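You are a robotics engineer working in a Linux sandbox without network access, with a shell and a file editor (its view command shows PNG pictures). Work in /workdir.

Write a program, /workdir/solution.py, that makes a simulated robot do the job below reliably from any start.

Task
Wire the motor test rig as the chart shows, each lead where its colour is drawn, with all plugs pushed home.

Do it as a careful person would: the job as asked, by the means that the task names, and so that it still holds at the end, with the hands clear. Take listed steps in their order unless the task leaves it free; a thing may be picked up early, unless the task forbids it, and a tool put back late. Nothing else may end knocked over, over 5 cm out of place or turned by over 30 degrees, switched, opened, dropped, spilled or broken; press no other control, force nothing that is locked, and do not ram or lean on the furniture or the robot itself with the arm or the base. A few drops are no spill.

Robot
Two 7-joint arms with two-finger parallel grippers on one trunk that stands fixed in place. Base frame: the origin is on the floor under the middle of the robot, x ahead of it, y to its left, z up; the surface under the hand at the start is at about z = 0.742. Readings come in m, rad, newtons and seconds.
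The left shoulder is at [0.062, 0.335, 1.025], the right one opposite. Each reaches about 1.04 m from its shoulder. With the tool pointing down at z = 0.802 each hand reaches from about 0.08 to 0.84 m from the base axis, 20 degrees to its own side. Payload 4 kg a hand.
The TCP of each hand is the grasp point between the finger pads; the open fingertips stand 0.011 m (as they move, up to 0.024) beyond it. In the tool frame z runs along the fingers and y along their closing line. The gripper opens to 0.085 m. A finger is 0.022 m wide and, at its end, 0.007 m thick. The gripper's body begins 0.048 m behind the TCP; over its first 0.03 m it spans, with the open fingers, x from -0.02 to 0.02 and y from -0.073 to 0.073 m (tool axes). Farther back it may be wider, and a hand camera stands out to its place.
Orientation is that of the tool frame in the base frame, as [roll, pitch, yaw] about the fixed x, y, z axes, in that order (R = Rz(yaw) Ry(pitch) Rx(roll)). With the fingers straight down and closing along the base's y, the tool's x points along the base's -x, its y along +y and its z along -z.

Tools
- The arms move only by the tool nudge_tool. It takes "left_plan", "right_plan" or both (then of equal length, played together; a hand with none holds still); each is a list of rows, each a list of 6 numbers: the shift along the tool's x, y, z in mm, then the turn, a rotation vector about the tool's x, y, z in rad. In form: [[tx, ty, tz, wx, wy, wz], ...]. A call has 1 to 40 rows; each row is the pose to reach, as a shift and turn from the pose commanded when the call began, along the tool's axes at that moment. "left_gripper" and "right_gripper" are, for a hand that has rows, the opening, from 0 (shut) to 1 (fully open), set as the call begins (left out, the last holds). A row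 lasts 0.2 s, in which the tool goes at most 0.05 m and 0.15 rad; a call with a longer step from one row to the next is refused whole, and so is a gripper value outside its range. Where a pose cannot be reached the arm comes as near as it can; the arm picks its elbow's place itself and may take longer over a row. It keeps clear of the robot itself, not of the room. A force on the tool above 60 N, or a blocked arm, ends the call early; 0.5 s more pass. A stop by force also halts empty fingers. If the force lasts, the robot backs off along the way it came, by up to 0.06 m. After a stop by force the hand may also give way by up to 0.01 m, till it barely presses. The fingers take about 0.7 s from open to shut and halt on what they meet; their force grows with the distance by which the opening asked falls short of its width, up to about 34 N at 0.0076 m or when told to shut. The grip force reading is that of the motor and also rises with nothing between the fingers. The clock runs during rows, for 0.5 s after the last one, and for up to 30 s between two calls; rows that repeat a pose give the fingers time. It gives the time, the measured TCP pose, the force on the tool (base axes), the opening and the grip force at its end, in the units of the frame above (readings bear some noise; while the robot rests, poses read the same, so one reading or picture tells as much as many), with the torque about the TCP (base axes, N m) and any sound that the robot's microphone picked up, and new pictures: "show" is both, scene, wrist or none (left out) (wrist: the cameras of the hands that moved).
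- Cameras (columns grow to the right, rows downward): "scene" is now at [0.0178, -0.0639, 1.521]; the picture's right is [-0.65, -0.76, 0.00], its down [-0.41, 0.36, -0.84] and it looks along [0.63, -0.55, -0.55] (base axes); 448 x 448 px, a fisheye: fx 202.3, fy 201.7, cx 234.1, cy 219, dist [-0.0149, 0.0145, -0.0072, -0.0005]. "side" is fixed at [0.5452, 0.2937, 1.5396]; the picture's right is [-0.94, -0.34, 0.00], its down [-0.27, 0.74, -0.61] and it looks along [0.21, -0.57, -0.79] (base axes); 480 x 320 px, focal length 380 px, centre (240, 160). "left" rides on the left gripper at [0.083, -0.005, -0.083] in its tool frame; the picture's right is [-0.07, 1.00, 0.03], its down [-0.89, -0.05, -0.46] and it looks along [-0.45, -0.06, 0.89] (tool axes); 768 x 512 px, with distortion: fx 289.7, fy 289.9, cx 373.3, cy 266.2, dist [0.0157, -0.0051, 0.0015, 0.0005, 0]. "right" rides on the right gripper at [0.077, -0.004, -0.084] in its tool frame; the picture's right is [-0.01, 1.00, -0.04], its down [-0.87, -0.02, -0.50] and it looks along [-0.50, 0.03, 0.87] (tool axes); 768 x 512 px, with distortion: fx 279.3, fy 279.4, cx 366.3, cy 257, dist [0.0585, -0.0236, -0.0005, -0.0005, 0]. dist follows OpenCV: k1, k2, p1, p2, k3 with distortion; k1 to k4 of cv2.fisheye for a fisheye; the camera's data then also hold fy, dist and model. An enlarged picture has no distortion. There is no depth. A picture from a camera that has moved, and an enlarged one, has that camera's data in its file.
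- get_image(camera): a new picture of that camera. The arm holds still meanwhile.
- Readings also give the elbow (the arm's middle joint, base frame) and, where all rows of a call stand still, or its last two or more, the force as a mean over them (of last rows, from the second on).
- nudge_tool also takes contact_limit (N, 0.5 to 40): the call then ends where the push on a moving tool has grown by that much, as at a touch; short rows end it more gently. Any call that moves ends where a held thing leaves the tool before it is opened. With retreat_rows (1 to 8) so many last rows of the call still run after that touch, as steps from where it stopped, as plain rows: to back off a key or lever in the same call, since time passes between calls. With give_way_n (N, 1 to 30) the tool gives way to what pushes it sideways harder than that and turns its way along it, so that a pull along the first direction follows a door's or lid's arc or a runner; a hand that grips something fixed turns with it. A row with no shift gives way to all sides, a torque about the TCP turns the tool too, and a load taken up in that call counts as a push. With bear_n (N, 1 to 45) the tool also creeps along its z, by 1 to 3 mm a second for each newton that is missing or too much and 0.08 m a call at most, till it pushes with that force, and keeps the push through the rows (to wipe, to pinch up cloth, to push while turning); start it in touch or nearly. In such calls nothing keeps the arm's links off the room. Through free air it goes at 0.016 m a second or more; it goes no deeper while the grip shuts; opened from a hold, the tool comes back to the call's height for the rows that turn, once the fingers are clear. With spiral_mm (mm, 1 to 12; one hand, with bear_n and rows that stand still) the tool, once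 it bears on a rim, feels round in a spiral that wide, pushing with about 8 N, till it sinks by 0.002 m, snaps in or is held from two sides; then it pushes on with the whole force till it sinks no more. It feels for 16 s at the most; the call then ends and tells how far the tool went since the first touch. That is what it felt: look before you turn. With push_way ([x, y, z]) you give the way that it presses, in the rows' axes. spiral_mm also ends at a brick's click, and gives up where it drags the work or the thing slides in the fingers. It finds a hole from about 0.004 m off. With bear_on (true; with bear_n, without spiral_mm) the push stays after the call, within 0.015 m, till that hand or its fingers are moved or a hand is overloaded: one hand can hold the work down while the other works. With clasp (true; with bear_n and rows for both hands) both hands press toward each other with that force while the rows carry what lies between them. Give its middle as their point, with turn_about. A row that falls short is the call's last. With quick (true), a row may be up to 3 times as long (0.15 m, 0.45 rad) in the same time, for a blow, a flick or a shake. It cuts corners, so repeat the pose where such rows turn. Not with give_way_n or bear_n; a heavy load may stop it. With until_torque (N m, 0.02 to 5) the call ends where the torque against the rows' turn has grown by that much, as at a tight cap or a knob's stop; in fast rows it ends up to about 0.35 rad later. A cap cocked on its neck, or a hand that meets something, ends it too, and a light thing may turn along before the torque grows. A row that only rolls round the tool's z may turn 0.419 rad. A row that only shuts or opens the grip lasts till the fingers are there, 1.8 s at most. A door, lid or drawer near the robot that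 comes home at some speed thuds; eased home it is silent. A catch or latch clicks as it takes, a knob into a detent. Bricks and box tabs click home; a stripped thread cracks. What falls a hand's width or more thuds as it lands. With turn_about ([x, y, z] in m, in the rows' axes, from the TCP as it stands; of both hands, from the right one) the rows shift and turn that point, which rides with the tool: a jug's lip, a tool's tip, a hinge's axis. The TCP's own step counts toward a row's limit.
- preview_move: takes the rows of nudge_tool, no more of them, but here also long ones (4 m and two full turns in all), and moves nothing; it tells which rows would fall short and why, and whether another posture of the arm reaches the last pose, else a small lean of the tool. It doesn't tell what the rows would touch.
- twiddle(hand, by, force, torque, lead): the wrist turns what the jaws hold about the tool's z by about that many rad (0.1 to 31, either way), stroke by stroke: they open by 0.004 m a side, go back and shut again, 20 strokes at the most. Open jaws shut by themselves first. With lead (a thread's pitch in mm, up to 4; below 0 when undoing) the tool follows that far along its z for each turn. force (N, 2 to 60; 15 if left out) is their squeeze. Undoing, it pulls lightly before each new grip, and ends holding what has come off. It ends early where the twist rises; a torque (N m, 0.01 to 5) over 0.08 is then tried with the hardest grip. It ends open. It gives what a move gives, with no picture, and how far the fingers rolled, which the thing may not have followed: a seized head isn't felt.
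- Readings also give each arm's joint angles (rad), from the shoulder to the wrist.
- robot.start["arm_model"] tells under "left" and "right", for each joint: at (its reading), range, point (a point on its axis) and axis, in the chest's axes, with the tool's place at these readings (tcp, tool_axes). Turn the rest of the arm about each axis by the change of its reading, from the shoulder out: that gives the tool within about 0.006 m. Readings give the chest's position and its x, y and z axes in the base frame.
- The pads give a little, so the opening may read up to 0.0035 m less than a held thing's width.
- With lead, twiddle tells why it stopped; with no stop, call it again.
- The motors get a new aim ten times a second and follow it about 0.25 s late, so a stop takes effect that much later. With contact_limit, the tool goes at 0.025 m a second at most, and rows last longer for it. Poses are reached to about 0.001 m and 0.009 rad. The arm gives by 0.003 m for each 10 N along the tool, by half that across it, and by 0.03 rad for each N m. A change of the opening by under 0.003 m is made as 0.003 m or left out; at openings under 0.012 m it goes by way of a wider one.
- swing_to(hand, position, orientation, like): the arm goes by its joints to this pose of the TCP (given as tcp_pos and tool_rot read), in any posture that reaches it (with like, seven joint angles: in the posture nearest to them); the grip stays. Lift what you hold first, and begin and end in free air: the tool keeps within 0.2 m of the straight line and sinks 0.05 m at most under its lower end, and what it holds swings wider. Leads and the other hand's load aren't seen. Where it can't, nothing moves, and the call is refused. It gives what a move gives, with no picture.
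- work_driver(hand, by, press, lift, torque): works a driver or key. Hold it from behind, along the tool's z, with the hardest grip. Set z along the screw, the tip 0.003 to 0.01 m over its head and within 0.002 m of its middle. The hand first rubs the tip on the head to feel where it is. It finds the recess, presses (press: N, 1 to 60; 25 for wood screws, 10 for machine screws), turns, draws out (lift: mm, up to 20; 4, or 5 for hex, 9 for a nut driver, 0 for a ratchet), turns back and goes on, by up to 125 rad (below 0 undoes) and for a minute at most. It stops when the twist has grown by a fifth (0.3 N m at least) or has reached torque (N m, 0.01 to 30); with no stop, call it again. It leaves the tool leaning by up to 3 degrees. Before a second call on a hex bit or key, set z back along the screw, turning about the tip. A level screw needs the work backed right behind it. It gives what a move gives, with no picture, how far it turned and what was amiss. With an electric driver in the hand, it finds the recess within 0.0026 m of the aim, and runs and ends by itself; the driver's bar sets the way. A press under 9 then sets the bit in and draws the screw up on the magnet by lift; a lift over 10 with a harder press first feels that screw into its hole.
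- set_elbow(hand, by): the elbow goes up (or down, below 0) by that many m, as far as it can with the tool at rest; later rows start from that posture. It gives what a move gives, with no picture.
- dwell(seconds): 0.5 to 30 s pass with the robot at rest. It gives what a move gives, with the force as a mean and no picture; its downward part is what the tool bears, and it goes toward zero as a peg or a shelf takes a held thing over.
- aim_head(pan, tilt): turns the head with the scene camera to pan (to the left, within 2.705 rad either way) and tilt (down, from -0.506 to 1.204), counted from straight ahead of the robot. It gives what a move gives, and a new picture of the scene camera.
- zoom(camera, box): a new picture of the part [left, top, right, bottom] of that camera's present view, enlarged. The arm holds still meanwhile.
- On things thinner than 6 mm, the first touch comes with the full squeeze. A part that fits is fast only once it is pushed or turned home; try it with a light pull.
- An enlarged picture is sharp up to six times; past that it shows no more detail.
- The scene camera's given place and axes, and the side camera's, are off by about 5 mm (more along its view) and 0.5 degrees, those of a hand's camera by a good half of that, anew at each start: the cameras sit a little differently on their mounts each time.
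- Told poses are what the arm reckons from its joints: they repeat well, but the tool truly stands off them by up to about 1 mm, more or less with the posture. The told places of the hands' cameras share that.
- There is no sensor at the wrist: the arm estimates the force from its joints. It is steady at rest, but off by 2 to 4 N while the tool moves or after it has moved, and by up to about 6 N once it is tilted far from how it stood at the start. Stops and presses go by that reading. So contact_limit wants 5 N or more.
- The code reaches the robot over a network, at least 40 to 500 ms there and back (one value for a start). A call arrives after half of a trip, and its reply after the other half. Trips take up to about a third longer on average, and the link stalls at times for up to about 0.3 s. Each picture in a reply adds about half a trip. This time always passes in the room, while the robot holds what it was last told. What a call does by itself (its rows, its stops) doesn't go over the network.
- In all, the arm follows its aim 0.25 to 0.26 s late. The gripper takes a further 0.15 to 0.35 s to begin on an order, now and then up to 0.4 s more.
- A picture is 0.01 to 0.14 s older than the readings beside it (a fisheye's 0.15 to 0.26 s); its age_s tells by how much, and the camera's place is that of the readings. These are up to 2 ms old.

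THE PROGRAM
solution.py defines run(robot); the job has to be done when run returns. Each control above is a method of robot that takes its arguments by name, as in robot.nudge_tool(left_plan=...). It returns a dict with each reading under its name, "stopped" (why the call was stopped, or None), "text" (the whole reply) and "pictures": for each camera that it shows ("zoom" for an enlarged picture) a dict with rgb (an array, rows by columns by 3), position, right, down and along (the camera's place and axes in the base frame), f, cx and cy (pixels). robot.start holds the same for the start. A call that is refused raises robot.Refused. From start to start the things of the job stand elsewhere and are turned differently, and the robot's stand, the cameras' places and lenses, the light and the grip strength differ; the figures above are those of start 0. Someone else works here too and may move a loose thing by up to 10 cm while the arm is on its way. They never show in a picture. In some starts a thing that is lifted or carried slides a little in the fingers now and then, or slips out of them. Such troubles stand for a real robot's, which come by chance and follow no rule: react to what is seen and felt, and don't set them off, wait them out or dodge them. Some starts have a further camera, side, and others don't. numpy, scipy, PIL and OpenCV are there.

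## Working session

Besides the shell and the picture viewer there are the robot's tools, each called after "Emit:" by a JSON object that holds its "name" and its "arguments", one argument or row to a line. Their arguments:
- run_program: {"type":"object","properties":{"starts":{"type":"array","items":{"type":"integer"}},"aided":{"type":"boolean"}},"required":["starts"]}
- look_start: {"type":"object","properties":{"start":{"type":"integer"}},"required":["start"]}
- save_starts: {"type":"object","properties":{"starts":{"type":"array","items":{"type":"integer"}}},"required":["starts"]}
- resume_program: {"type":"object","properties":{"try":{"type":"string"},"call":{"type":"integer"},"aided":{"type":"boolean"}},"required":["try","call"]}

Start 0 reads:
time_s: 0.0
left_tcp_pos: [0.4565, 0.0597, 1.02]
left_tool_rot: [3.142, 0.0, 3.14]
left_wrist_force: [0.0, 0.0, 0.0]
left_ft_torque: [0.0, 0.0, 0.0]
left_width: 0.0852
left_grasp_force: 0.1
left_joint angles: [0.379, 0.456, -0.342, 1.382, 0.154, 1.33, 2.417]
left_elbow: [0.2319, 0.2671, 1.404]
right_tcp_pos: [0.4847, -0.4657, 1.0627]
right_tool_rot: [3.142, 0.002, 3.141]
right_wrist_force: [0.0, 0.0, 0.0]
right_ft_torque: [0.0, 0.0, 0.0]
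right_width: 0.0852
right_grasp_force: 0.1
right_joint angles: [0.354, 0.445, 1.045, 1.429, -0.384, 1.482, -2.461]
right_elbow: [0.2372, -0.274, 1.402]
chest position: [-0.0, -0.0, 1.0248]
chest axes: [[1.0, -0.0005, 0.0], [0.0005, 1.0, 0.0], [0.0, 0.0, 1.0]]
head pan, tilt: [-0.712, 0.578]
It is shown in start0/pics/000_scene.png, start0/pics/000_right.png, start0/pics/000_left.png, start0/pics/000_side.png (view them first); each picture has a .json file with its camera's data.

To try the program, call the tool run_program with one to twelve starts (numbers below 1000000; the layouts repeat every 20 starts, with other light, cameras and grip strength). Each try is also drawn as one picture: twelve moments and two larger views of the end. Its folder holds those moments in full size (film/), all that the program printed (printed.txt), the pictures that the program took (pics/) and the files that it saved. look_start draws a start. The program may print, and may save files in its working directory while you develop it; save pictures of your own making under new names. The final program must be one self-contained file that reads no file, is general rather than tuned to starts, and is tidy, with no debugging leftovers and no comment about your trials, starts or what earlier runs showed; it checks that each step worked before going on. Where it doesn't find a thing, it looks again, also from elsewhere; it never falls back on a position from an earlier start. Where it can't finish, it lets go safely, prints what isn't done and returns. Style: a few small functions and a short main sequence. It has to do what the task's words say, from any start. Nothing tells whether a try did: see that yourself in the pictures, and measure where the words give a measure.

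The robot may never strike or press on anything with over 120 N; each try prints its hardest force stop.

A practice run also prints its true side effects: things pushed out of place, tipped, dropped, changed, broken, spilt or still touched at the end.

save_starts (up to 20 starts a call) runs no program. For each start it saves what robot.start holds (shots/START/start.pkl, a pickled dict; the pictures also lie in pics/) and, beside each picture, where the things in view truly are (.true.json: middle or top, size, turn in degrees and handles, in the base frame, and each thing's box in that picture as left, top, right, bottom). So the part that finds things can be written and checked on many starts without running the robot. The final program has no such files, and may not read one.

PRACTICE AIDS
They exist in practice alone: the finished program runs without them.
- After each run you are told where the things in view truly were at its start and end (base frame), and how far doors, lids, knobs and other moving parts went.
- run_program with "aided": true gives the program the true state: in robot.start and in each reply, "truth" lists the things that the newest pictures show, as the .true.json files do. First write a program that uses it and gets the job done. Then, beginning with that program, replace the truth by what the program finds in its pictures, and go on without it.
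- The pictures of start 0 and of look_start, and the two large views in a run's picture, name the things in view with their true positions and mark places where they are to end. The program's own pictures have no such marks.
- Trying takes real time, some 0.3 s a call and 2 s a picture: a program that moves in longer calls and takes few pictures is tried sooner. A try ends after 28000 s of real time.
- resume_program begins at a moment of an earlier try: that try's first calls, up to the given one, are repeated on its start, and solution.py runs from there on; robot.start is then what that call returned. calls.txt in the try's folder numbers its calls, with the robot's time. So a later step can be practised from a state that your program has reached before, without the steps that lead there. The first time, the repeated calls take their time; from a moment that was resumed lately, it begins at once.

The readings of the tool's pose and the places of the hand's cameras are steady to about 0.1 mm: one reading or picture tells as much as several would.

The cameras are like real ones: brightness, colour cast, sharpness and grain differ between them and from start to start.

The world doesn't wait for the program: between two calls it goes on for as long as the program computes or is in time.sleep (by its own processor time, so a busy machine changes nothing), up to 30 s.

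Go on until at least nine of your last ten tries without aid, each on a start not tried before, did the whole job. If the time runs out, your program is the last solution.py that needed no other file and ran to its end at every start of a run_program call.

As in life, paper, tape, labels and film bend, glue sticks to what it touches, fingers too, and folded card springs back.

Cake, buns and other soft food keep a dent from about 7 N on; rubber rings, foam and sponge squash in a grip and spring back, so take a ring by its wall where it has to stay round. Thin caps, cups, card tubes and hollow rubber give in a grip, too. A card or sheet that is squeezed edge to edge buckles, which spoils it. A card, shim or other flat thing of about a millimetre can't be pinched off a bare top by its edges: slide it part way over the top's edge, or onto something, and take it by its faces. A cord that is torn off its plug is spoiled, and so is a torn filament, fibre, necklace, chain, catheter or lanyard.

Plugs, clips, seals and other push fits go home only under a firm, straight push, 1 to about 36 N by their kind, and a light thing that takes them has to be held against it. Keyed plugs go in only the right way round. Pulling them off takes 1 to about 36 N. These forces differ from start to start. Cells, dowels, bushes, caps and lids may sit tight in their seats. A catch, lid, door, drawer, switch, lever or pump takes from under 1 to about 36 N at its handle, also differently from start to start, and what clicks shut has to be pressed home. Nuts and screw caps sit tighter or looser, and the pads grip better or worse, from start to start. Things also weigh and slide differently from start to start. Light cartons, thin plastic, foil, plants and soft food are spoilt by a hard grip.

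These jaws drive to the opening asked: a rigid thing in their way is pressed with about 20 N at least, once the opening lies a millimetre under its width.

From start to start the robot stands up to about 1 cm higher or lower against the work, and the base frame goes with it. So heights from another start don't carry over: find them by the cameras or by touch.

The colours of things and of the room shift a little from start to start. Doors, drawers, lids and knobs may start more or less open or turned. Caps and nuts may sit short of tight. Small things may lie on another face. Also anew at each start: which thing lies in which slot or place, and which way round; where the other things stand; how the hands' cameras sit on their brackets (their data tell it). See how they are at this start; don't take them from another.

```bash
cd /workdir; ls -laR . | head -50; for f in start0/pics/*.json; do echo $f; cat $f; echo; done; nproc; free -g; python3 -c "import cv2, scipy, numpy; print(cv2.__version__, scipy.__version__, numpy.__version__)"
```

```text
.:
total 16
drwxr-xr-x  4 agent agent 4096 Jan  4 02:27 .
drwxr-xr-x 22 root  root  4096 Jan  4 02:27 ..
drwxr-xr-x  2 agent agent 4096 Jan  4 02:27 pics
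drwxr-xr-x  3 agent agent 4096 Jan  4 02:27 start0

./pics:
total 8
drwxr-xr-x 2 agent agent 4096 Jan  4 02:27 .
drwxr-xr-x 4 agent agent 4096 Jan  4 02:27 ..

./start0:
total 12
drwxr-xr-x 3 agent agent 4096 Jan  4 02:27 .
drwxr-xr-x 4 agent agent 4096 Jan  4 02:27 ..
drwxr-xr-x 2 agent agent 4096 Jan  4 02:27 pics

./start0/pics:
total 1480
drwxr-xr-x 2 agent agent   4096 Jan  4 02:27 .
drwxr-xr-x 3 agent agent   4096 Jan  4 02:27 ..
-rw-r--r-- 1 agent agent    278 Jan  1  1970 000_left.json
-rw-r--r-- 1 agent agent 540658 Jan  1  1970 000_left.png
-rw-r--r-- 1 agent agent    279 Jan  1  1970 000_right.json
-rw-r--r-- 1 agent agent 445011 Jan  1  1970 000_right.png
-rw-r--r-- 1 agent agent    276 Jan  1  1970 000_scene.json
-rw-r--r-- 1 agent agent 262140 Jan  1  1970 000_scene.png
-rw-r--r-- 1 agent agent    197 Jan  1  1970 000_side.json
-rw-r--r-- 1 agent agent 239389 Jan  1  1970 000_side.png
start0/pics/000_left.json
{"position": [0.3728, 0.0555, 1.1019], "right": [0.0759, 0.9968, -0.0279], "down": [0.8891, -0.0549, 0.4544], "along": [0.4514, -0.0593, -0.8903], "f": 289.7, "cx": 373.3, "cy": 266.2, "fy": 289.9, "dist": [0.0157, -0.0051, 0.0015, 0.0005, 0], "model": "radial", "age_s": 0.037}
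start0/pics/000_right.json
{"position": [0.4079, -0.4699, 1.1471], "right": [0.0065, 0.9992, 0.0392], "down": [0.8659, -0.0253, 0.4997], "along": [0.5003, 0.0306, -0.8653], "f": 279.3, "cx": 366.3, "cy": 257.0, "fy": 279.4, "dist": [0.0585, -0.0236, -0.0005, -0.0005, 0], "model": "radial", "age_s": 0.052}
start0/pics/000_scene.json
{"position": [0.0178, -0.0639, 1.521], "right": [-0.6544, -0.7562, 0.0], "down": [-0.4127, 0.3571, -0.838], "along": [0.6336, -0.5484, -0.5457], "f": 202.3, "cx": 234.1, "cy": 219.0, "fy": 201.7, "dist": [-0.0149, 0.0145, -0.0072, -0.0005], "model": "fisheye", "age_s": 0.245}
start0/pics/000_side.json
{"position": [0.5452, 0.2937, 1.5396], "right": [-0.9386, -0.3449, 0.0], "down": [-0.2736, 0.7445, -0.6089], "along": [0.21, -0.5716, -0.7932], "f": 379.6, "cx": 240.0, "cy": 160.0, "age_s": 0.028}
2
               total        used        free      shared  buff/cache   available
Mem:               3           0           3           0           0           3
Swap:              0           0           0
4.12.0 1.16.1 2.3.5
```

View /workdir/start0/pics/000_scene.png

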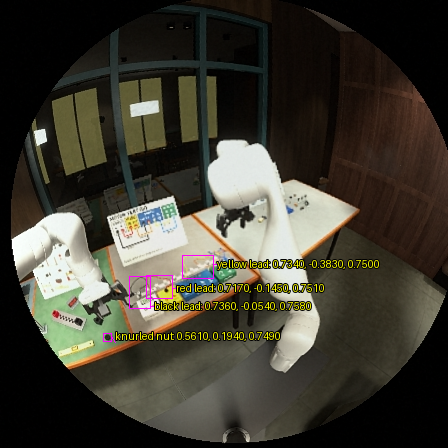

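View /workdir/start0/pics/000_right.png

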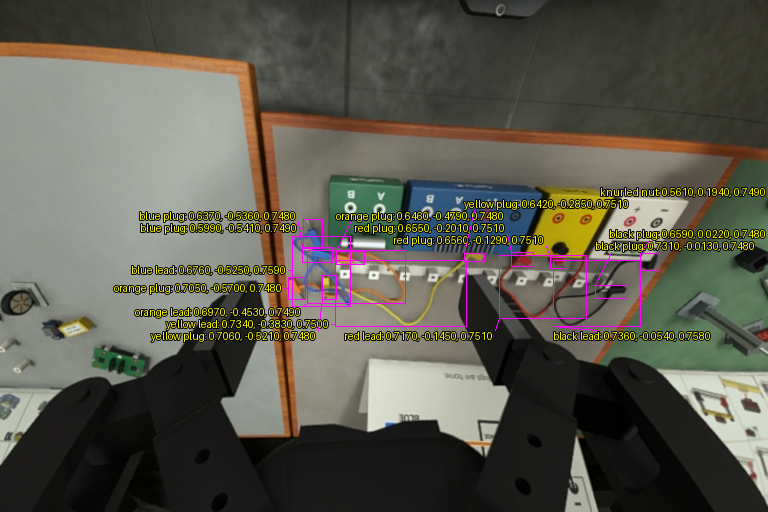

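View /workdir/start0/pics/000_left.png

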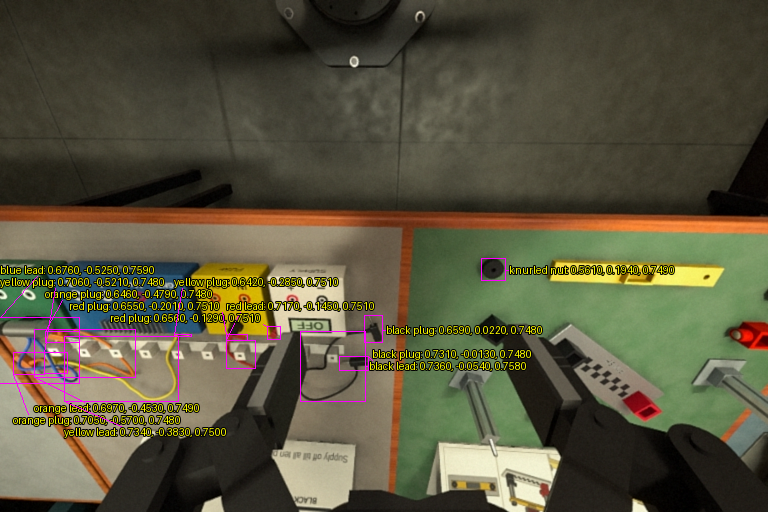

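View /workdir/start0/pics/000_side.png

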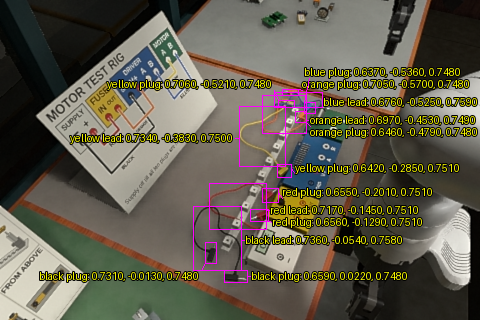

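Emit:
{"name": "save_starts", "arguments": {
  "starts": [0,1,2,3,4,5,6,7,8,9,10,11,12,13,14,15,16,17,18,19]
}}

```text
shots/0: start.pkl, pics/000_scene.true.json, pics/000_right.true.json, pics/000_left.true.json, pics/000_side.true.json
shots/1: start.pkl, pics/000_scene.true.json, pics/000_right.true.json, pics/000_left.true.json, pics/000_side.true.json
shots/2: start.pkl, pics/000_scene.true.json, pics/000_right.true.json, pics/000_left.true.json, pics/000_side.true.json
shots/3: start.pkl, pics/000_scene.true.json, pics/000_right.true.json, pics/000_left.true.json, pics/000_side.true.json
shots/4: start.pkl, pics/000_scene.true.json, pics/000_right.true.json, pics/000_left.true.json, pics/000_side.true.json
shots/5: start.pkl, pics/000_scene.true.json, pics/000_right.true.json, pics/000_left.true.json, pics/000_side.true.json
shots/6: start.pkl, pics/000_scene.true.json, pics/000_right.true.json, pics/000_left.true.json, pics/000_side.true.json
shots/7: start.pkl, pics/000_scene.true.json, pics/000_right.true.json, pics/000_left.true.json, pics/000_side.true.json
shots/8: start.pkl, pics/000_scene.true.json, pics/000_right.true.json, pics/000_left.true.json, pics/000_side.true.json
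shots/9: start.pkl, pics/000_scene.true.json, pics/000_right.true.json, pics/000_left.true.json, pics/000_side.true.json
shots/10: start.pkl, pics/000_scene.true.json, pics/000_right.true.json, pics/000_left.true.json, pics/000_side.true.json
shots/11: start.pkl, pics/000_scene.true.json, pics/000_right.true.json, pics/000_left.true.json, pics/000_side.true.json
shots/12: start.pkl, pics/000_scene.true.json, pics/000_right.true.json, pics/000_left.true.json, pics/000_side.true.json
shots/13: start.pkl, pics/000_scene.true.json, pics/000_right.true.json, pics/000_left.true.json, pics/000_side.true.json
shots/14: start.pkl, pics/000_scene.true.json, pics/000_right.true.json, pics/000_left.true.json, pics/000_side.true.json
shots/15: start.pkl, pics/000_scene.true.json, pics/000_right.true.json, pics/000_left.true.json, pics/000_side.true.json
shots/16: start.pkl, pics/000_scene.true.json, pics/000_right.true.json, pics/000_left.true.json, pics/000_side.true.json
shots/17: start.pkl, pics/000_scene.true.json, pics/000_right.true.json, pics/000_left.true.json, pics/000_side.true.json
shots/18: start.pkl, pics/000_scene.true.json, pics/000_right.true.json, pics/000_left.true.json, pics/000_side.true.json
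shots/19: start.pkl, pics/000_scene.true.json, pics/000_right.true.json, pics/000_left.true.json, pics/000_side.true.json
```

```bash
cd /workdir; ls -la shots/0 shots/0/pics; cat shots/0/pics/000_right.true.json; echo; cat shots/0/pics/000_scene.true.json; python3 -c "
import pickle
s=pickle.load(open('shots/0/start.pkl','rb'))
for k,v in s.items():
    if k=='pictures':
        for c,p in v.items(): print(c,{a:(b if a!='rgb' else b.shape) for a,b in p.items()})
    else: print(k,repr(v))
"; pip list 2>/dev/null
```

```text
shots/0:
total 3360
drwxr-xr-x  3 agent agent    4096 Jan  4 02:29 .
drwxr-xr-x 22 agent agent    4096 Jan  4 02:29 ..
drwxr-xr-x  2 agent agent    4096 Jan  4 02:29 pics
-rw-r--r--  1 agent agent 3427625 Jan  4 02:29 start.pkl

shots/0/pics:
total 1508
drwxr-xr-x 2 agent agent   4096 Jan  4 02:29 .
drwxr-xr-x 3 agent agent   4096 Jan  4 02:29 ..
-rw-r--r-- 1 agent agent    278 Jan  1  1970 000_left.json
-rw-r--r-- 1 agent agent 551339 Jan  1  1970 000_left.png
-rw-r--r-- 1 agent agent   2901 Jan  1  1970 000_left.true.json
-rw-r--r-- 1 agent agent    279 Jan  1  1970 000_right.json
-rw-r--r-- 1 agent agent 444167 Jan  1  1970 000_right.png
-rw-r--r-- 1 agent agent   2969 Jan  1  1970 000_right.true.json
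-rw-r--r-- 1 agent agent    276 Jan  1  1970 000_scene.json
-rw-r--r-- 1 agent agent 271044 Jan  1  1970 000_scene.png
-rw-r--r-- 1 agent agent   2621 Jan  1  1970 000_scene.true.json
-rw-r--r-- 1 agent agent    197 Jan  1  1970 000_side.json
-rw-r--r-- 1 agent agent 226162 Jan  1  1970 000_side.png
-rw-r--r-- 1 agent agent   2907 Jan  1  1970 000_side.true.json
{"time_s": 0.0, "things": [{"name": "black lead", "centre": [0.736, -0.054, 0.758], "corners": [[0.788, -0.052, 0.762], [0.664, 0.013, 0.748], [0.666, -0.02, 0.752], [0.757, -0.109, 0.761]], "top_z": 0.774, "box": [553, 260, 640, 326]}, {"name": "black plug", "centre": [0.731, -0.013, 0.748], "size": [0.012, 0.02, 0.048], "yaw": 0.0, "tilt": 90, "foot_top_z": [0.742, 0.754], "box": [595, 285, 627, 298]}, {"name": "black plug", "centre": [0.659, 0.022, 0.748], "size": [0.012, 0.02, 0.048], "yaw": -87.0, "tilt": 90, "foot_top_z": [0.742, 0.754], "box": [640, 253, 659, 270]}, {"name": "red lead", "centre": [0.717, -0.145, 0.751], "corners": [[0.78, -0.121, 0.747], [0.647, -0.099, 0.755], [0.664, -0.204, 0.751], [0.717, -0.209, 0.746]], "top_z": 0.76, "box": [499, 255, 586, 318]}, {"name": "red plug", "centre": [0.656, -0.129, 0.751], "size": [0.012, 0.02, 0.048], "yaw": -4.0, "tilt": 90, "foot_top_z": [0.745, 0.757], "box": [550, 257, 565, 268]}, {"name": "red plug", "centre": [0.655, -0.201, 0.751], "size": [0.012, 0.02, 0.048], "yaw": 74.0, "tilt": 97, "foot_top_z": [0.742, 0.761], "box": [511, 252, 533, 266]}, {"name": "orange lead", "centre": [0.697, -0.453, 0.749], "corners": [[0.735, -0.396, 0.754], [0.677, -0.404, 0.752], [0.631, -0.476, 0.748], [0.7, -0.562, 0.748]], "top_z": 0.758, "box": [307, 250, 405, 303]}, {"name": "orange plug", "centre": [0.705, -0.57, 0.748], "size": [0.012, 0.02, 0.048], "yaw": -68.0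, "tilt": 90, "foot_top_z": [0.742, 0.754], "box": [288, 277, 305, 299]}, {"name": "orange plug", "centre": [0.646, -0.479, 0.748], "size": [0.012, 0.02, 0.048], "yaw": 157.0, "tilt": 90, "foot_top_z": [0.742, 0.754], "box": [336, 251, 364, 264]}, {"name": "yellow lead", "centre": [0.734, -0.383, 0.75], "corners": [[0.786, -0.38, 0.761], [0.78, -0.346, 0.746], [0.652, -0.288, 0.751], [0.705, -0.51, 0.748]], "top_z": 0.763, "box": [335, 260, 466, 326]}, {"name": "yellow plug", "centre": [0.642, -0.285, 0.751], "size": [0.012, 0.02, 0.048], "yaw": 152.0, "tilt": 90, "foot_top_z": [0.745, 0.757], "box": [464, 253, 484, 261]}, {"name": "yellow plug", "centre": [0.706, -0.521, 0.748], "size": [0.012, 0.02, 0.048], "yaw": -93.0, "tilt": 90, "foot_top_z": [0.742, 0.754], "box": [322, 275, 336, 299]}, {"name": "blue lead", "centre": [0.676, -0.525, 0.759], "corners": [[0.729, -0.49, 0.76], [0.722, -0.484, 0.774], [0.604, -0.55, 0.751], [0.615, -0.568, 0.748]], "top_z": 0.779, "box": [292, 236, 350, 306]}, {"name": "blue plug", "centre": [0.599, -0.541, 0.749], "size": [0.012, 0.02, 0.048], "yaw": 106.0, "tilt": 90, "foot_top_z": [0.742, 0.757], "box": [303, 219, 322, 248]}, {"name": "blue plug", "centre": [0.637, -0.536, 0.748], "size": [0.012, 0.02, 0.048], "yaw": 160.0, "tilt": 90, "foot_top_z": [0.742, 0.755], "box": [302, 247, 332, 262]}, {"name": "knurled nut", "centre": [0.561, 0.194, 0.749], "size": [0.028, 0.028, 0.015], "yaw": -110.0, "tilt": 0, "foot_top_z": [0.742, 0.757], "box": [771, 190, 796, 211]}]}
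{"time_s": 0.0, "things": [{"name": "black lead", "centre": [0.736, -0.054, 0.758], "corners": [[0.788, -0.052, 0.762], [0.664, 0.013, 0.748], [0.666, -0.02, 0.752], [0.757, -0.109, 0.761]], "top_z": 0.774, "box": [129, 276, 150, 308]}, {"name": "black plug", "centre": [0.731, -0.013, 0.748], "size": [0.012, 0.02, 0.048], "yaw": 0.0, "tilt": 90, "foot_top_z": [0.742, 0.754]}, {"name": "black plug", "centre": [0.659, 0.022, 0.748], "size": [0.012, 0.02, 0.048], "yaw": -87.0, "tilt": 90, "foot_top_z": [0.742, 0.754]}, {"name": "red lead", "centre": [0.717, -0.145, 0.751], "corners": [[0.78, -0.121, 0.747], [0.647, -0.099, 0.755], [0.664, -0.204, 0.751], [0.717, -0.209, 0.746]], "top_z": 0.76, "box": [146, 275, 172, 298]}, {"name": "red plug", "centre": [0.656, -0.129, 0.751], "size": [0.012, 0.02, 0.048], "yaw": -4.0, "tilt": 90, "foot_top_z": [0.745, 0.757]}, {"name": "red plug", "centre": [0.655, -0.201, 0.751], "size": [0.012, 0.02, 0.048], "yaw": 74.0, "tilt": 97, "foot_top_z": [0.742, 0.761]}, {"name": "orange lead", "centre": [0.697, -0.453, 0.749], "corners": [[0.735, -0.396, 0.754], [0.677, -0.404, 0.752], [0.631, -0.476, 0.748], [0.7, -0.562, 0.748]], "top_z": 0.758}, {"name": "orange plug", "centre": [0.705, -0.57, 0.748], "size": [0.012, 0.02, 0.048], "yaw": -68.0, "tilt": 90, "foot_top_z": [0.742, 0.754]}, {"name": "orange plug", "centre": [0.646, -0.479, 0.748], "size": [0.012, 0.02, 0.048], "yaw": 157.0, "tilt": 90, "foot_top_z": [0.742, 0.754]}, {"name": "yellow lead", "centre": [0.734, -0.383, 0.75], "corners": [[0.786, -0.38, 0.761], [0.78, -0.346, 0.746], [0.652, -0.288, 0.751], [0.705, -0.51, 0.748]], "top_z": 0.763, "box": [182, 255, 213, 278]}, {"name": "yellow plug", "centre": [0.642, -0.285, 0.751], "size": [0.012, 0.02, 0.048], "yaw": 152.0, "tilt":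 90, "foot_top_z": [0.745, 0.757]}, {"name": "yellow plug", "centre": [0.706, -0.521, 0.748], "size": [0.012, 0.02, 0.048], "yaw": -93.0, "tilt": 90, "foot_top_z": [0.742, 0.754]}, {"name": "blue lead", "centre": [0.676, -0.525, 0.759], "corners": [[0.729, -0.49, 0.76], [0.722, -0.484, 0.774], [0.604, -0.55, 0.751], [0.615, -0.568, 0.748]], "top_z": 0.779}, {"name": "blue plug", "centre": [0.599, -0.541, 0.749], "size": [0.012, 0.02, 0.048], "yaw": 106.0, "tilt": 90, "foot_top_z": [0.742, 0.757]}, {"name": "blue plug", "centre": [0.637, -0.536, 0.748], "size": [0.012, 0.02, 0.048], "yaw": 160.0, "tilt": 90, "foot_top_z": [0.742, 0.755]}, {"name": "knurled nut", "centre": [0.561, 0.194, 0.749], "size": [0.028, 0.028, 0.015], "yaw": -110.0, "tilt": 0, "foot_top_z": [0.742, 0.757], "box": [103, 333, 111, 341]}]}stopped None
text 'time_s: 0.0\nleft_tcp_pos: [0.4565, 0.0597, 1.02]\nleft_tool_rot: [3.142, 0.0, 3.14]\nleft_wrist_force: [0.0, 0.0, 0.0]\nleft_ft_torque: [0.0, 0.0, 0.0]\nleft_width: 0.0852\nleft_grasp_force: 0.1\nleft_joint angles: [0.379, 0.456, -0.342, 1.382, 0.154, 1.33, 2.417]\nleft_elbow: [0.2319, 0.2671, 1.404]\nright_tcp_pos: [0.4847, -0.4657, 1.0627]\nright_tool_rot: [3.142, 0.002, 3.141]\nright_wrist_force: [0.0, 0.0, 0.0]\nright_ft_torque: [0.0, 0.0, 0.0]\nright_width: 0.0852\nright_grasp_force: 0.1\nright_joint angles: [0.354, 0.445, 1.045, 1.429, -0.384, 1.482, -2.461]\nright_elbow: [0.2372, -0.274, 1.402]\nchest position: [-0.0, -0.0, 1.0248]\nchest axes: [[1.0, -0.0005, 0.0], [0.0005, 1.0, 0.0], [0.0, 0.0, 1.0]]\nhead pan, tilt: [-0.712, 0.578]'
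time_s 0.0
left_tcp_pos [0.4565, 0.0597, 1.02]
left_tool_rot [3.142, 0.0, 3.14]
left_wrist_force [0.0, 0.0, 0.0]
left_ft_torque [0.0, 0.0, 0.0]
left_width 0.0852
left_grasp_force 0.1
left_joint angles [0.379, 0.456, -0.342, 1.382, 0.154, 1.33, 2.417]
left_elbow [0.2319, 0.2671, 1.404]
right_tcp_pos [0.4847, -0.4657, 1.0627]
right_tool_rot [3.142, 0.002, 3.141]
right_wrist_force [0.0, 0.0, 0.0]
right_ft_torque [0.0, 0.0, 0.0]
right_width 0.0852
right_grasp_force 0.1
right_joint angles [0.354, 0.445, 1.045, 1.429, -0.384, 1.482, -2.461]
right_elbow [0.2372, -0.274, 1.402]
chest position [-0.0, -0.0, 1.0248]
chest axes [[1.0, -0.0005, 0.0], [0.0005, 1.0, 0.0], [0.0, 0.0, 1.0]]
head pan, tilt [-0.712, 0.578]
scene {'position': array([ 0.0178, -0.0639,  1.521 ]), 'right': array([-0.6544, -0.7562,  0.    ]), 'down': array([-0.4127,  0.3571, -0.838 ]), 'along': array([ 0.6336, -0.5484, -0.5457]), 'f': 202.3, 'cx': 234.1, 'cy': 219.0, 'fy': 201.7, 'dist': array([-0.0149,  0.0145, -0.0072, -0.0005]), 'model': 'fisheye', 'age_s': 0.245, 'rgb': (448, 448, 3)}
right {'position': array([ 0.4079, -0.4699,  1.1471]), 'right': array([0.0065, 0.9992, 0.0392]), 'down': array([ 0.8659, -0.0253,  0.4997]), 'along': array([ 0.5003,  0.0306, -0.8653]), 'f': 279.3, 'cx': 366.3, 'cy': 257.0, 'fy': 279.4, 'dist': array([ 0.0585, -0.0236, -0.0005, -0.0005,  0.    ]), 'model': 'radial', 'age_s': 0.052, 'rgb': (512, 768, 3)}
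left {'position': array([0.3728, 0.0555, 1.1019]), 'right': array([ 0.0759,  0.9968, -0.0279]), 'down': array([ 0.8891, -0.0549,  0.4544]), 'along': array([ 0.4514, -0.0593, -0.8903]), 'f': 289.7, 'cx': 373.3, 'cy': 266.2, 'fy': 289.9, 'dist': array([ 0.0157, -0.0051,  0.0015,  0.0005,  0.    ]), 'model': 'radial', 'age_s': 0.037, 'rgb': (512, 768, 3)}
side {'position': array([0.5452, 0.2937, 1.5396]), 'right': array([-0.9386, -0.3449,  0.    ]), 'down': array([-0.2736,  0.7445, -0.6089]), 'along': array([ 0.21  , -0.5716, -0.7932]), 'f': 379.6, 'cx': 240.0, 'cy': 160.0, 'age_s': 0.028, 'rgb': (320, 480, 3)}
arm_model {'left': {'at': [0.37926, 0.45518, -0.34261, 1.38282, 0.15359, 1.32959, 2.41693], 'range': [[-3.05433, 3.05433], [-2.19911, 2.19911], [-3.05433, 3.05433], [0.03491, 2.53073], [-3.05433, 3.05433], [-2.04204, 2.04204], [-3.05433, 3.05433]], 'point': [[0.06, 0.33, -0.1284], [0.062, 0.335, 0.0], [0.1503, 0.3067, 0.189], [0.2322, 0.2676, 0.3789], [0.3795, 0.1283, 0.33], [0.4563, 0.0599, 0.3047], [0.4563, 0.0599, 0.1373]], 'axis': [[0.0, 0.0, -1.0], [0.3703, 0.9289, 0.0], [0.4084, -0.1628, 0.8982], [0.629, 0.7633, -0.1477], [0.7262, -0.6447, -0.2389], [0.664, 0.7477, 0.0009], [0.0006, 0.0006, -1.0]], 'slides': [False, False, False, False, False, False, False], 'tcp': [0.4564, 0.06, -0.0048], 'tool_axes': [[-1.0, 0.0015, -0.0006], [0.0015, 1.0, 0.0006], [0.0006, 0.0006, -1.0]]}, 'right': {'at': [0.35413, 0.44506, 1.04493, 1.4303, -0.38362, 1.48213, -2.46057], 'range': [[-3.05433, 3.05433], [-2.19911, 2.19911], [-3.05433, 3.05433], [0.03491, 2.53073], [-3.05433, 3.05433], [-2.04204, 2.04204], [-3.05433, 3.05433]], 'point': [[0.06, -0.33, -0.1284], [0.0619, -0.335, 0.0], [0.149, -0.3096, 0.1899], [0.2375, -0.2735, 0.3774], [0.4025, -0.3994, 0.3568], [0.4846, -0.4657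, 0.3475], [0.4849, -0.4656, 0.1801]], 'axis': [[0.0, 0.0, 1.0], [-0.3467, 0.938, 0.0], [-0.4037, -0.1493, -0.9026], [0.5582, 0.7415, -0.3723], [-0.7743, 0.6268, 0.0875], [0.6292, 0.7772, 0.0006], [-0.0012, 0.0002, 1.0]], 'slides': [False, False, False, False, False, False, False], 'tcp': [0.4851, -0.4656, 0.038], 'tool_axes': [[-1.0, -0.0005, -0.0012], [-0.0005, 1.0, -0.0002], [0.0012, -0.0002, -1.0]]}}
```

View /workdir/view/a.png

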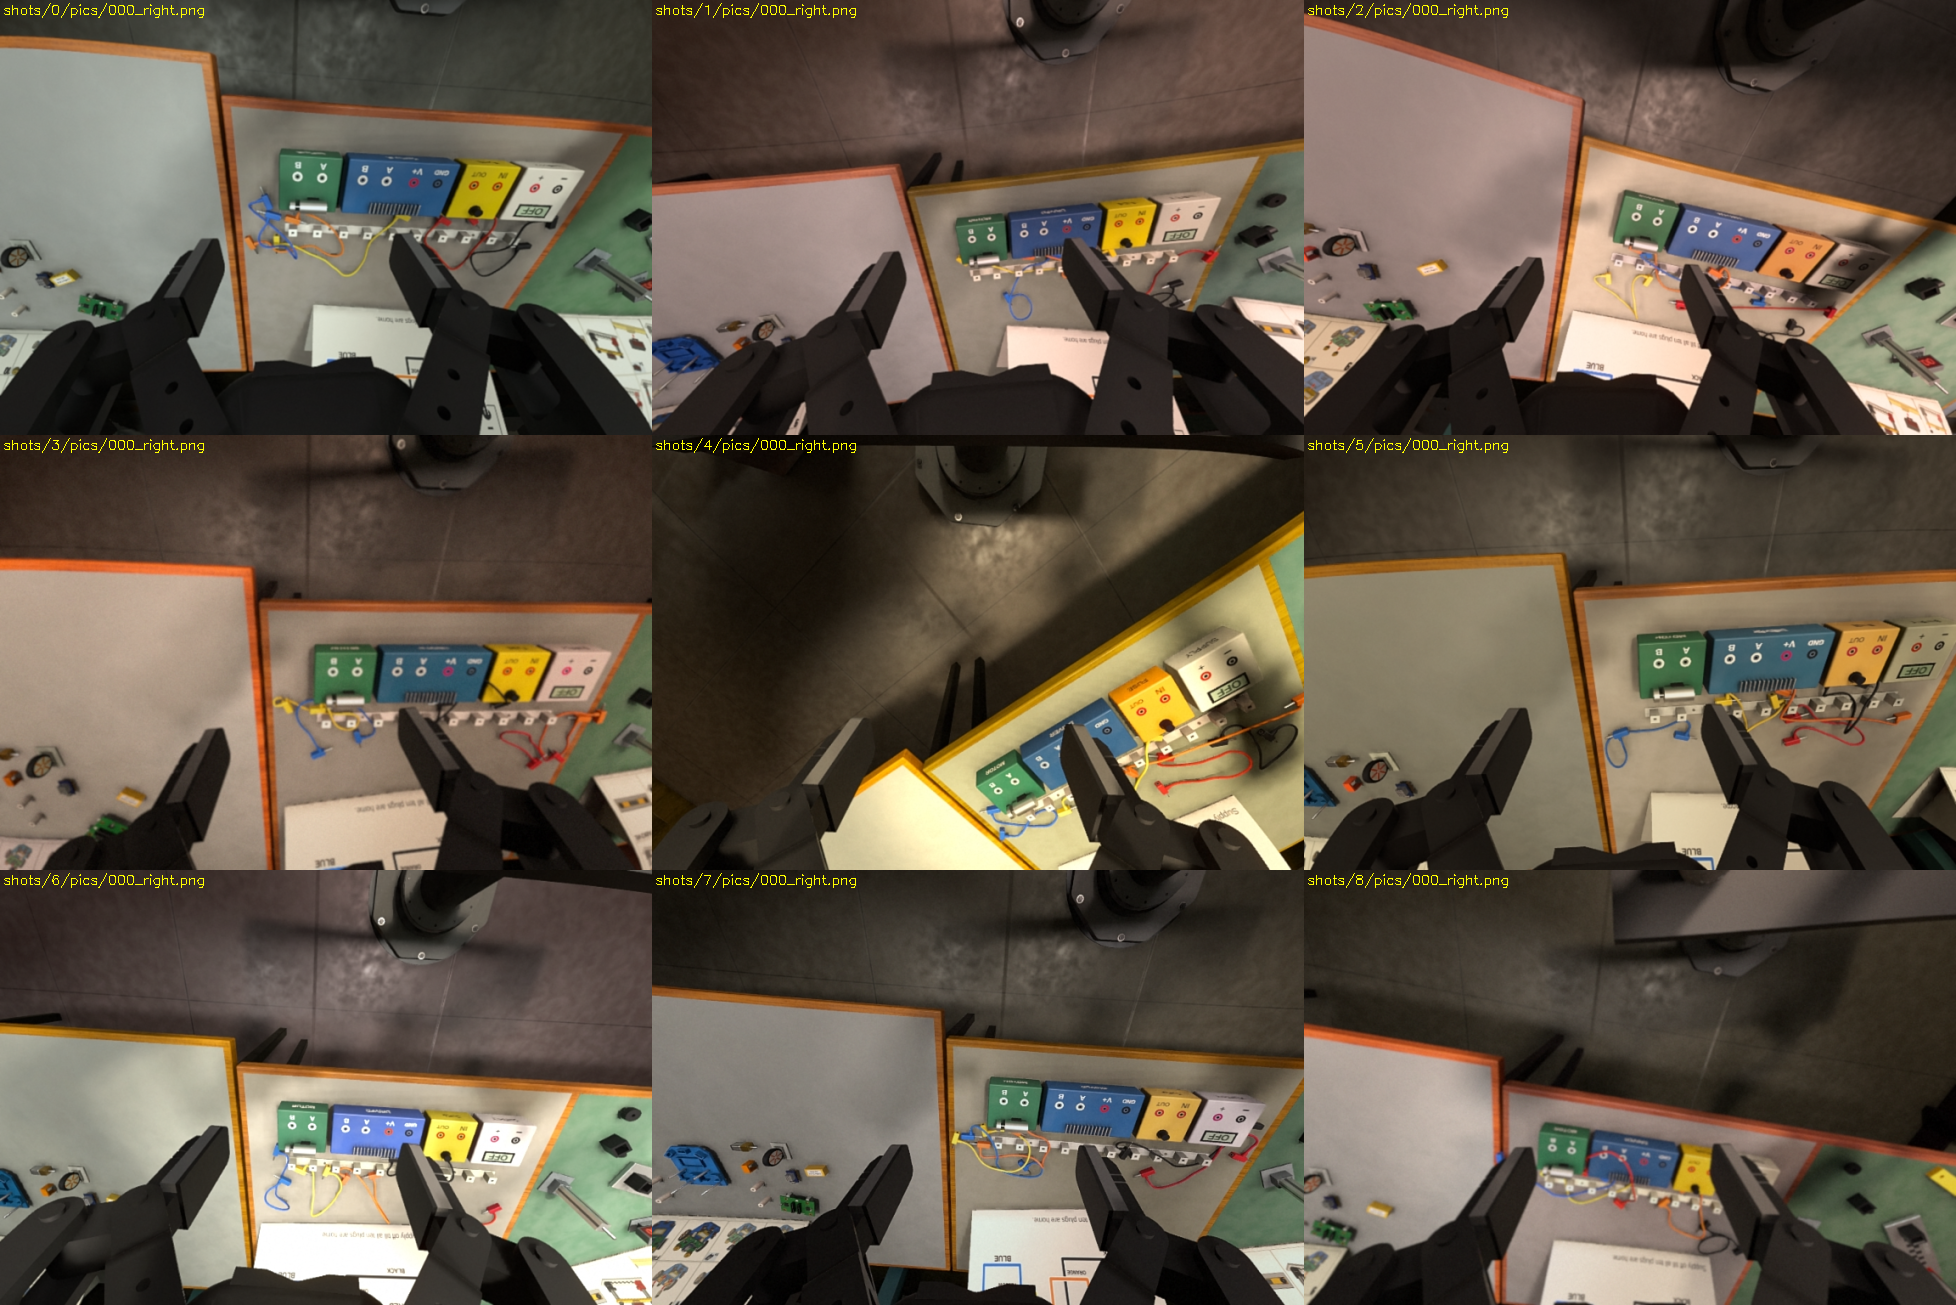

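View /workdir/view/b.png

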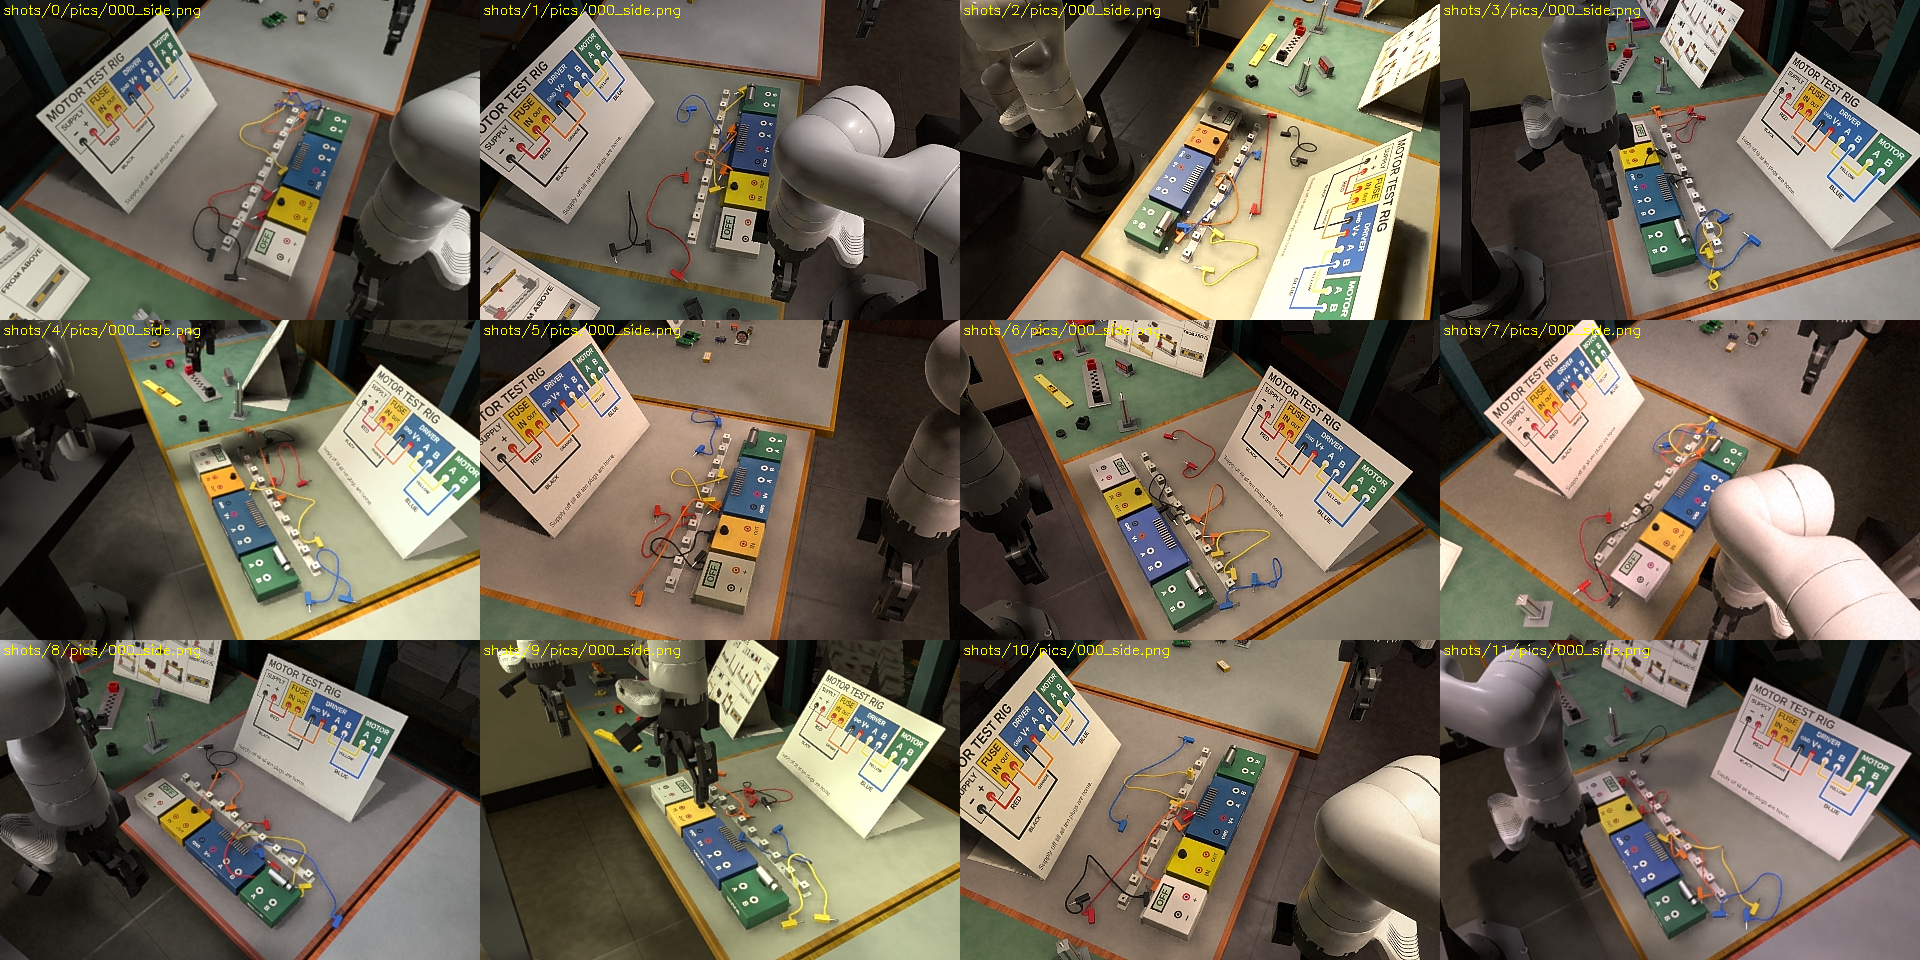

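```bash
cd /workdir; python3 dev/mont.py view/b.png 4 1 shots/{12,13,14,15,16,17,18,19}/pics/000_side.png; python3 - <<'EOF'
import json,pickle,glob
for s in range(20):
    st=pickle.load(open(f'shots/{s}/start.pkl','rb'))
    T={}
    for f in glob.glob(f'shots/{s}/pics/*.true.json'):
        for t in json.load(open(f))['things']:
            T[(t['name'],tuple(t['centre']))]=t
    print(s,'L',st['left_tcp_pos'],st['left_tool_rot'][2],'R',st['right_tcp_pos'],st['right_tool_rot'][2],st['head pan, tilt'], sorted(set(k[0] for k in T if 'plug' not in k[0] and 'lead' not in k[0])))
    print('   ',' '.join(f"{k[0][:3]}({k[1][0]*1000:.0f},{k[1][1]*1000:.0f},{k[1][2]*1000:.0f})t{t['tilt']}" for k,t in sorted(T.items()) if 'plug' in k[0]))
EOF
```

```text
0 L [0.4565, 0.0597, 1.02] 3.14 R [0.4847, -0.4657, 1.0627] 3.141 [-0.712, 0.578] ['knurled nut']
    bla(659,22,748)t90 bla(731,-13,748)t90 blu(599,-541,749)t90 blu(637,-536,748)t90 ora(646,-479,748)t90 ora(705,-570,748)t90 red(655,-201,751)t97 red(656,-129,751)t90 yel(642,-285,751)t90 yel(706,-521,748)t90
1 L [0.5263, 0.136, 0.9987] -3.14 R [0.4371, -0.3875, 1.0659] -3.14 [-0.033, 0.606] ['knurled nut']
    bla(814,77,738)t90 bla(874,115,738)t90 blu(690,-234,741)t95 blu(825,-329,739)t90 ora(680,-143,740)t85 ora(688,-276,742)t89 red(714,131,739)t90 red(777,-118,738)t90 yel(687,-100,738)t90 yel(691,-429,741)t90
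2 L [0.536, -0.0868, 0.9939] -3.141 R [0.4692, -0.592, 1.0069] -3.14 [-0.073, 0.827] ['black detector']
    bla(828,-137,737)t90 bla(868,-233,737)t90 blu(628,-524,746)t77 blu(752,-235,737)t90 ora(619,-539,737)t90 ora(670,-357,741)t100 red(759,-80,737)t90 red(778,-430,737)t90 yel(696,-610,737)t90 yel(696,-513,737)t90
3 L [0.5101, 0.4789, 1.0108] -3.14 R [0.4667, -0.5905, 1.033] 3.14 [-0.777, 0.963] ['crossbar']
    bla(686,-349,740)t90 bla(688,-223,743)t97 blu(752,-506,742)t90 blu(773,-587,741)t90 ora(750,-9,740)t90 ora(760,-53,741)t90 red(855,-76,742)t81 red(866,-110,741)t90 yel(644,-648,745)t101 yel(665,-578,741)t81
4 L [0.4629, 0.4228, 1.0684] 3.138 R [0.3763, 0.0025, 1.0763] 3.14 [0.407, 0.764] ['black detector']
    bla(612,556,750)t90 bla(623,468,750)t90 blu(836,42,750)t90 blu(916,77,751)t90 ora(541,575,750)t90 ora(703,306,755)t102 red(672,364,750)t90 red(753,399,750)t90 yel(625,328,751)t90 yel(819,209,750)t90
5 L [0.3745, 0.0373, 1.0475] 3.14 R [0.5295, -0.5342, 1.0138] -3.141 [-0.618, 0.916] ['knurled nut']
    bla(679,-170,748)t90 bla(680,-96,744)t90 blu(789,-542,748)t91 blu(795,-409,745)t90 ora(694,-236,747)t90 ora(768,14,744)t90 red(752,-201,744)t90 red(812,-184,744)t90 yel(711,-341,744)t90 yel(721,-250,747)t93
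6 L [0.3754, 0.0274, 1.0505] 3.142 R [0.4169, -0.3492, 1.09] -3.142 [0.218, 0.817] ['knurled nut']
    bla(697,-138,741)t84 bla(702,-181,741)t90 blu(712,-440,741)t90 blu(787,-430,744)t98 ora(756,-217,741)t90 ora(761,-279,741)t90 red(816,-42,741)t90 red(824,86,741)t90 yel(755,-377,741)t90 yel(757,-323,741)t84
7 L [0.3752, -0.0037, 0.9968] 3.14 R [0.4126, -0.4723, 1.0955] 3.14 [-0.728, 0.74] ['knurled nut']
    bla(623,18,738)t90 bla(687,-208,741)t90 blu(652,-548,738)t90 blu(744,-423,738)t90 ora(642,-443,739)t84 ora(682,-532,739)t90 red(702,38,738)t90 red(761,-151,738)t90 yel(647,-514,738)t90 yel(669,-585,738)t90
8 L [0.5367, -0.0856, 1.0131] -3.141 R [0.3002, -0.4525, 1.104] -3.14 [-0.613, 0.775] ['knurled nut', 'square pillar']
    bla(812,-263,753)t90 bla(884,-162,753)t90 blu(595,-736,752)t90 blu(649,-500,754)t85 ora(683,-320,754)t85 ora(732,-369,755)t90 red(630,-546,753)t90 red(734,-466,753)t90 yel(616,-636,752)t90
9 L [0.376, 0.0025, 0.9983] -3.141 R [0.4603, -0.4263, 1.0509] -3.14 [-0.335, 0.775] ['knurled nut']
    bla(672,-159,747)t90 bla(803,-238,745)t76 blu(662,-312,744)t90 blu(751,-335,744)t90 ora(724,-248,744)t83 ora(776,-35,744)t90 red(779,-202,744)t90 red(791,-155,745)t82 yel(604,-557,744)t90 yel(665,-585,744)t90
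10 L [0.3759, -0.0082, 1.0467] 3.141 R [0.3208, -0.4956, 1.0751] -3.141 [-0.489, 0.689] ['knurled nut']
    bla(664,-176,758)t90 bla(793,-134,755)t90 blu(685,-636,755)t90 blu(767,-343,755)t90 ora(630,-356,755)t87 ora(647,-212,758)t90 red(617,-398,757)t95 red(764,-118,755)t90 yel(643,-499,777)t0 yel(648,-420,757)t90
11 L [0.3756, 0.0194, 1.0443] 3.141 R [0.4596, -0.4265, 1.0472] -3.14 [-0.178, 0.723] ['knurled nut']
    bla(762,29,752)t90 bla(813,1,754)t92 blu(710,-533,752)t90 blu(747,-576,753)t90 ora(692,-478,756)t90 ora(712,-347,752)t90 red(699,-189,756)t90 red(704,-49,754)t85 yel(708,-295,754)t82 yel(780,-558,752)t90
12 L [0.5363, 0.0859, 1.0119] 3.141 R [0.4859, -0.3962, 1.051] -3.14 [-0.576, 0.703] ['knurled nut']
    bla(775,-165,743)t90 bla(784,-3,743)t90 blu(640,-499,745)t81 blu(691,-289,743)t90 ora(688,-29,745)t84 ora(760,-273,744)t90 red(697,-328,743)t90 red(725,-146,765)t0 yel(701,-492,744)t90 yel(705,-543,744)t90
13 L [0.4537, 0.0751, 1.0769] 3.141 R [0.4372, -0.3978, 1.0769] -3.142 [-0.211, 0.688] ['knurled nut']
    bla(693,-89,746)t90 bla(785,-151,746)t90 blu(724,-361,749)t90 blu(819,-454,746)t90 ora(688,-181,750)t90 ora(751,60,747)t90 red(688,29,747)t90 red(689,73,749)t95 yel(676,-470,746)t90 yel(767,-498,746)t90
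14 L [0.5439, -0.0051, 1.06] -3.142 R [0.4935, -0.5682, 1.0302] 3.142 [-0.127, 0.737] ['knurled nut']
    bla(661,-305,757)t97 bla(770,-163,753)t90 blu(674,-565,755)t95 blu(790,-580,756)t89 ora(632,-485,757)t95 ora(659,-246,759)t96 red(796,-326,754)t90 red(800,-82,753)t90 yel(619,-575,753)t90 yel(641,-662,753)t90
15 L [0.3733, -0.0457, 1.0017] 3.141 R [0.4014, -0.4922, 1.0896] 3.14 [-0.361, 0.859] ['knurled nut']
    bla(652,-227,743)t95 bla(752,-119,742)t90 blu(577,-566,744)t87 blu(634,-283,744)t91 ora(667,-627,741)t90 ora(741,-426,741)t90 red(628,-375,744)t88 red(755,-342,741)t90 yel(580,-647,742)t90 yel(619,-418,743)t89
16 L [0.3742, 0.0321, 1.0105] 3.141 R [0.5544, -0.4525, 1.0115] 3.141 [-0.693, 0.421] ['knurled nut']
    bla(707,-251,753)t94 bla(723,-289,751)t90 blu(642,-559,751)t90 blu(739,-477,773)t0 ora(825,-269,751)t90 ora(869,-46,751)t90 red(715,-349,751)t90 red(729,-192,754)t90 yel(692,-480,754)t90 yel(757,-615,752)t90
17 L [0.3762, 0.0088, 1.0387] 3.141 R [0.403, -0.4687, 1.1081] -3.14 [-0.377, 0.733] ['knurled nut']
    bla(714,-71,756)t86 bla(732,-162,755)t90 blu(642,-542,755)t90 blu(669,-619,755)t90 ora(663,-246,756)t85 ora(664,-168,756)t85 red(635,-366,758)t91 red(722,-282,755)t90 yel(699,-513,755)t90 yel(705,-470,755)t90
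18 L [0.5434, -0.0053, 1.0692] -3.142 R [0.4583, -0.4042, 1.073] -3.138 [-0.222, 0.48] ['knurled nut']
    bla(770,-35,748)t90 bla(809,-34,747)t90 blu(678,-341,748)t90 blu(768,-548,748)t90 ora(715,68,747)t90 ora(758,-98,747)t82 red(669,-188,747)t90 red(670,-105,747)t90 yel(661,-485,750)t90 yel(688,-242,748)t79
19 L [0.376, -0.015, 1.0809] 3.142 R [0.4483, -0.4367, 1.1028] -3.14 [-0.621, 1.023] ['knurled nut']
    bla(686,-126,751)t90 bla(697,-56,750)t97 blu(639,-413,767)t11 blu(700,-611,747)t90 ora(648,-451,748)t83 ora(655,-543,749)t92 red(819,-188,748)t90 red(918,-161,747)t90 yel(676,-504,750)t92 yel(765,-368,748)t90
```

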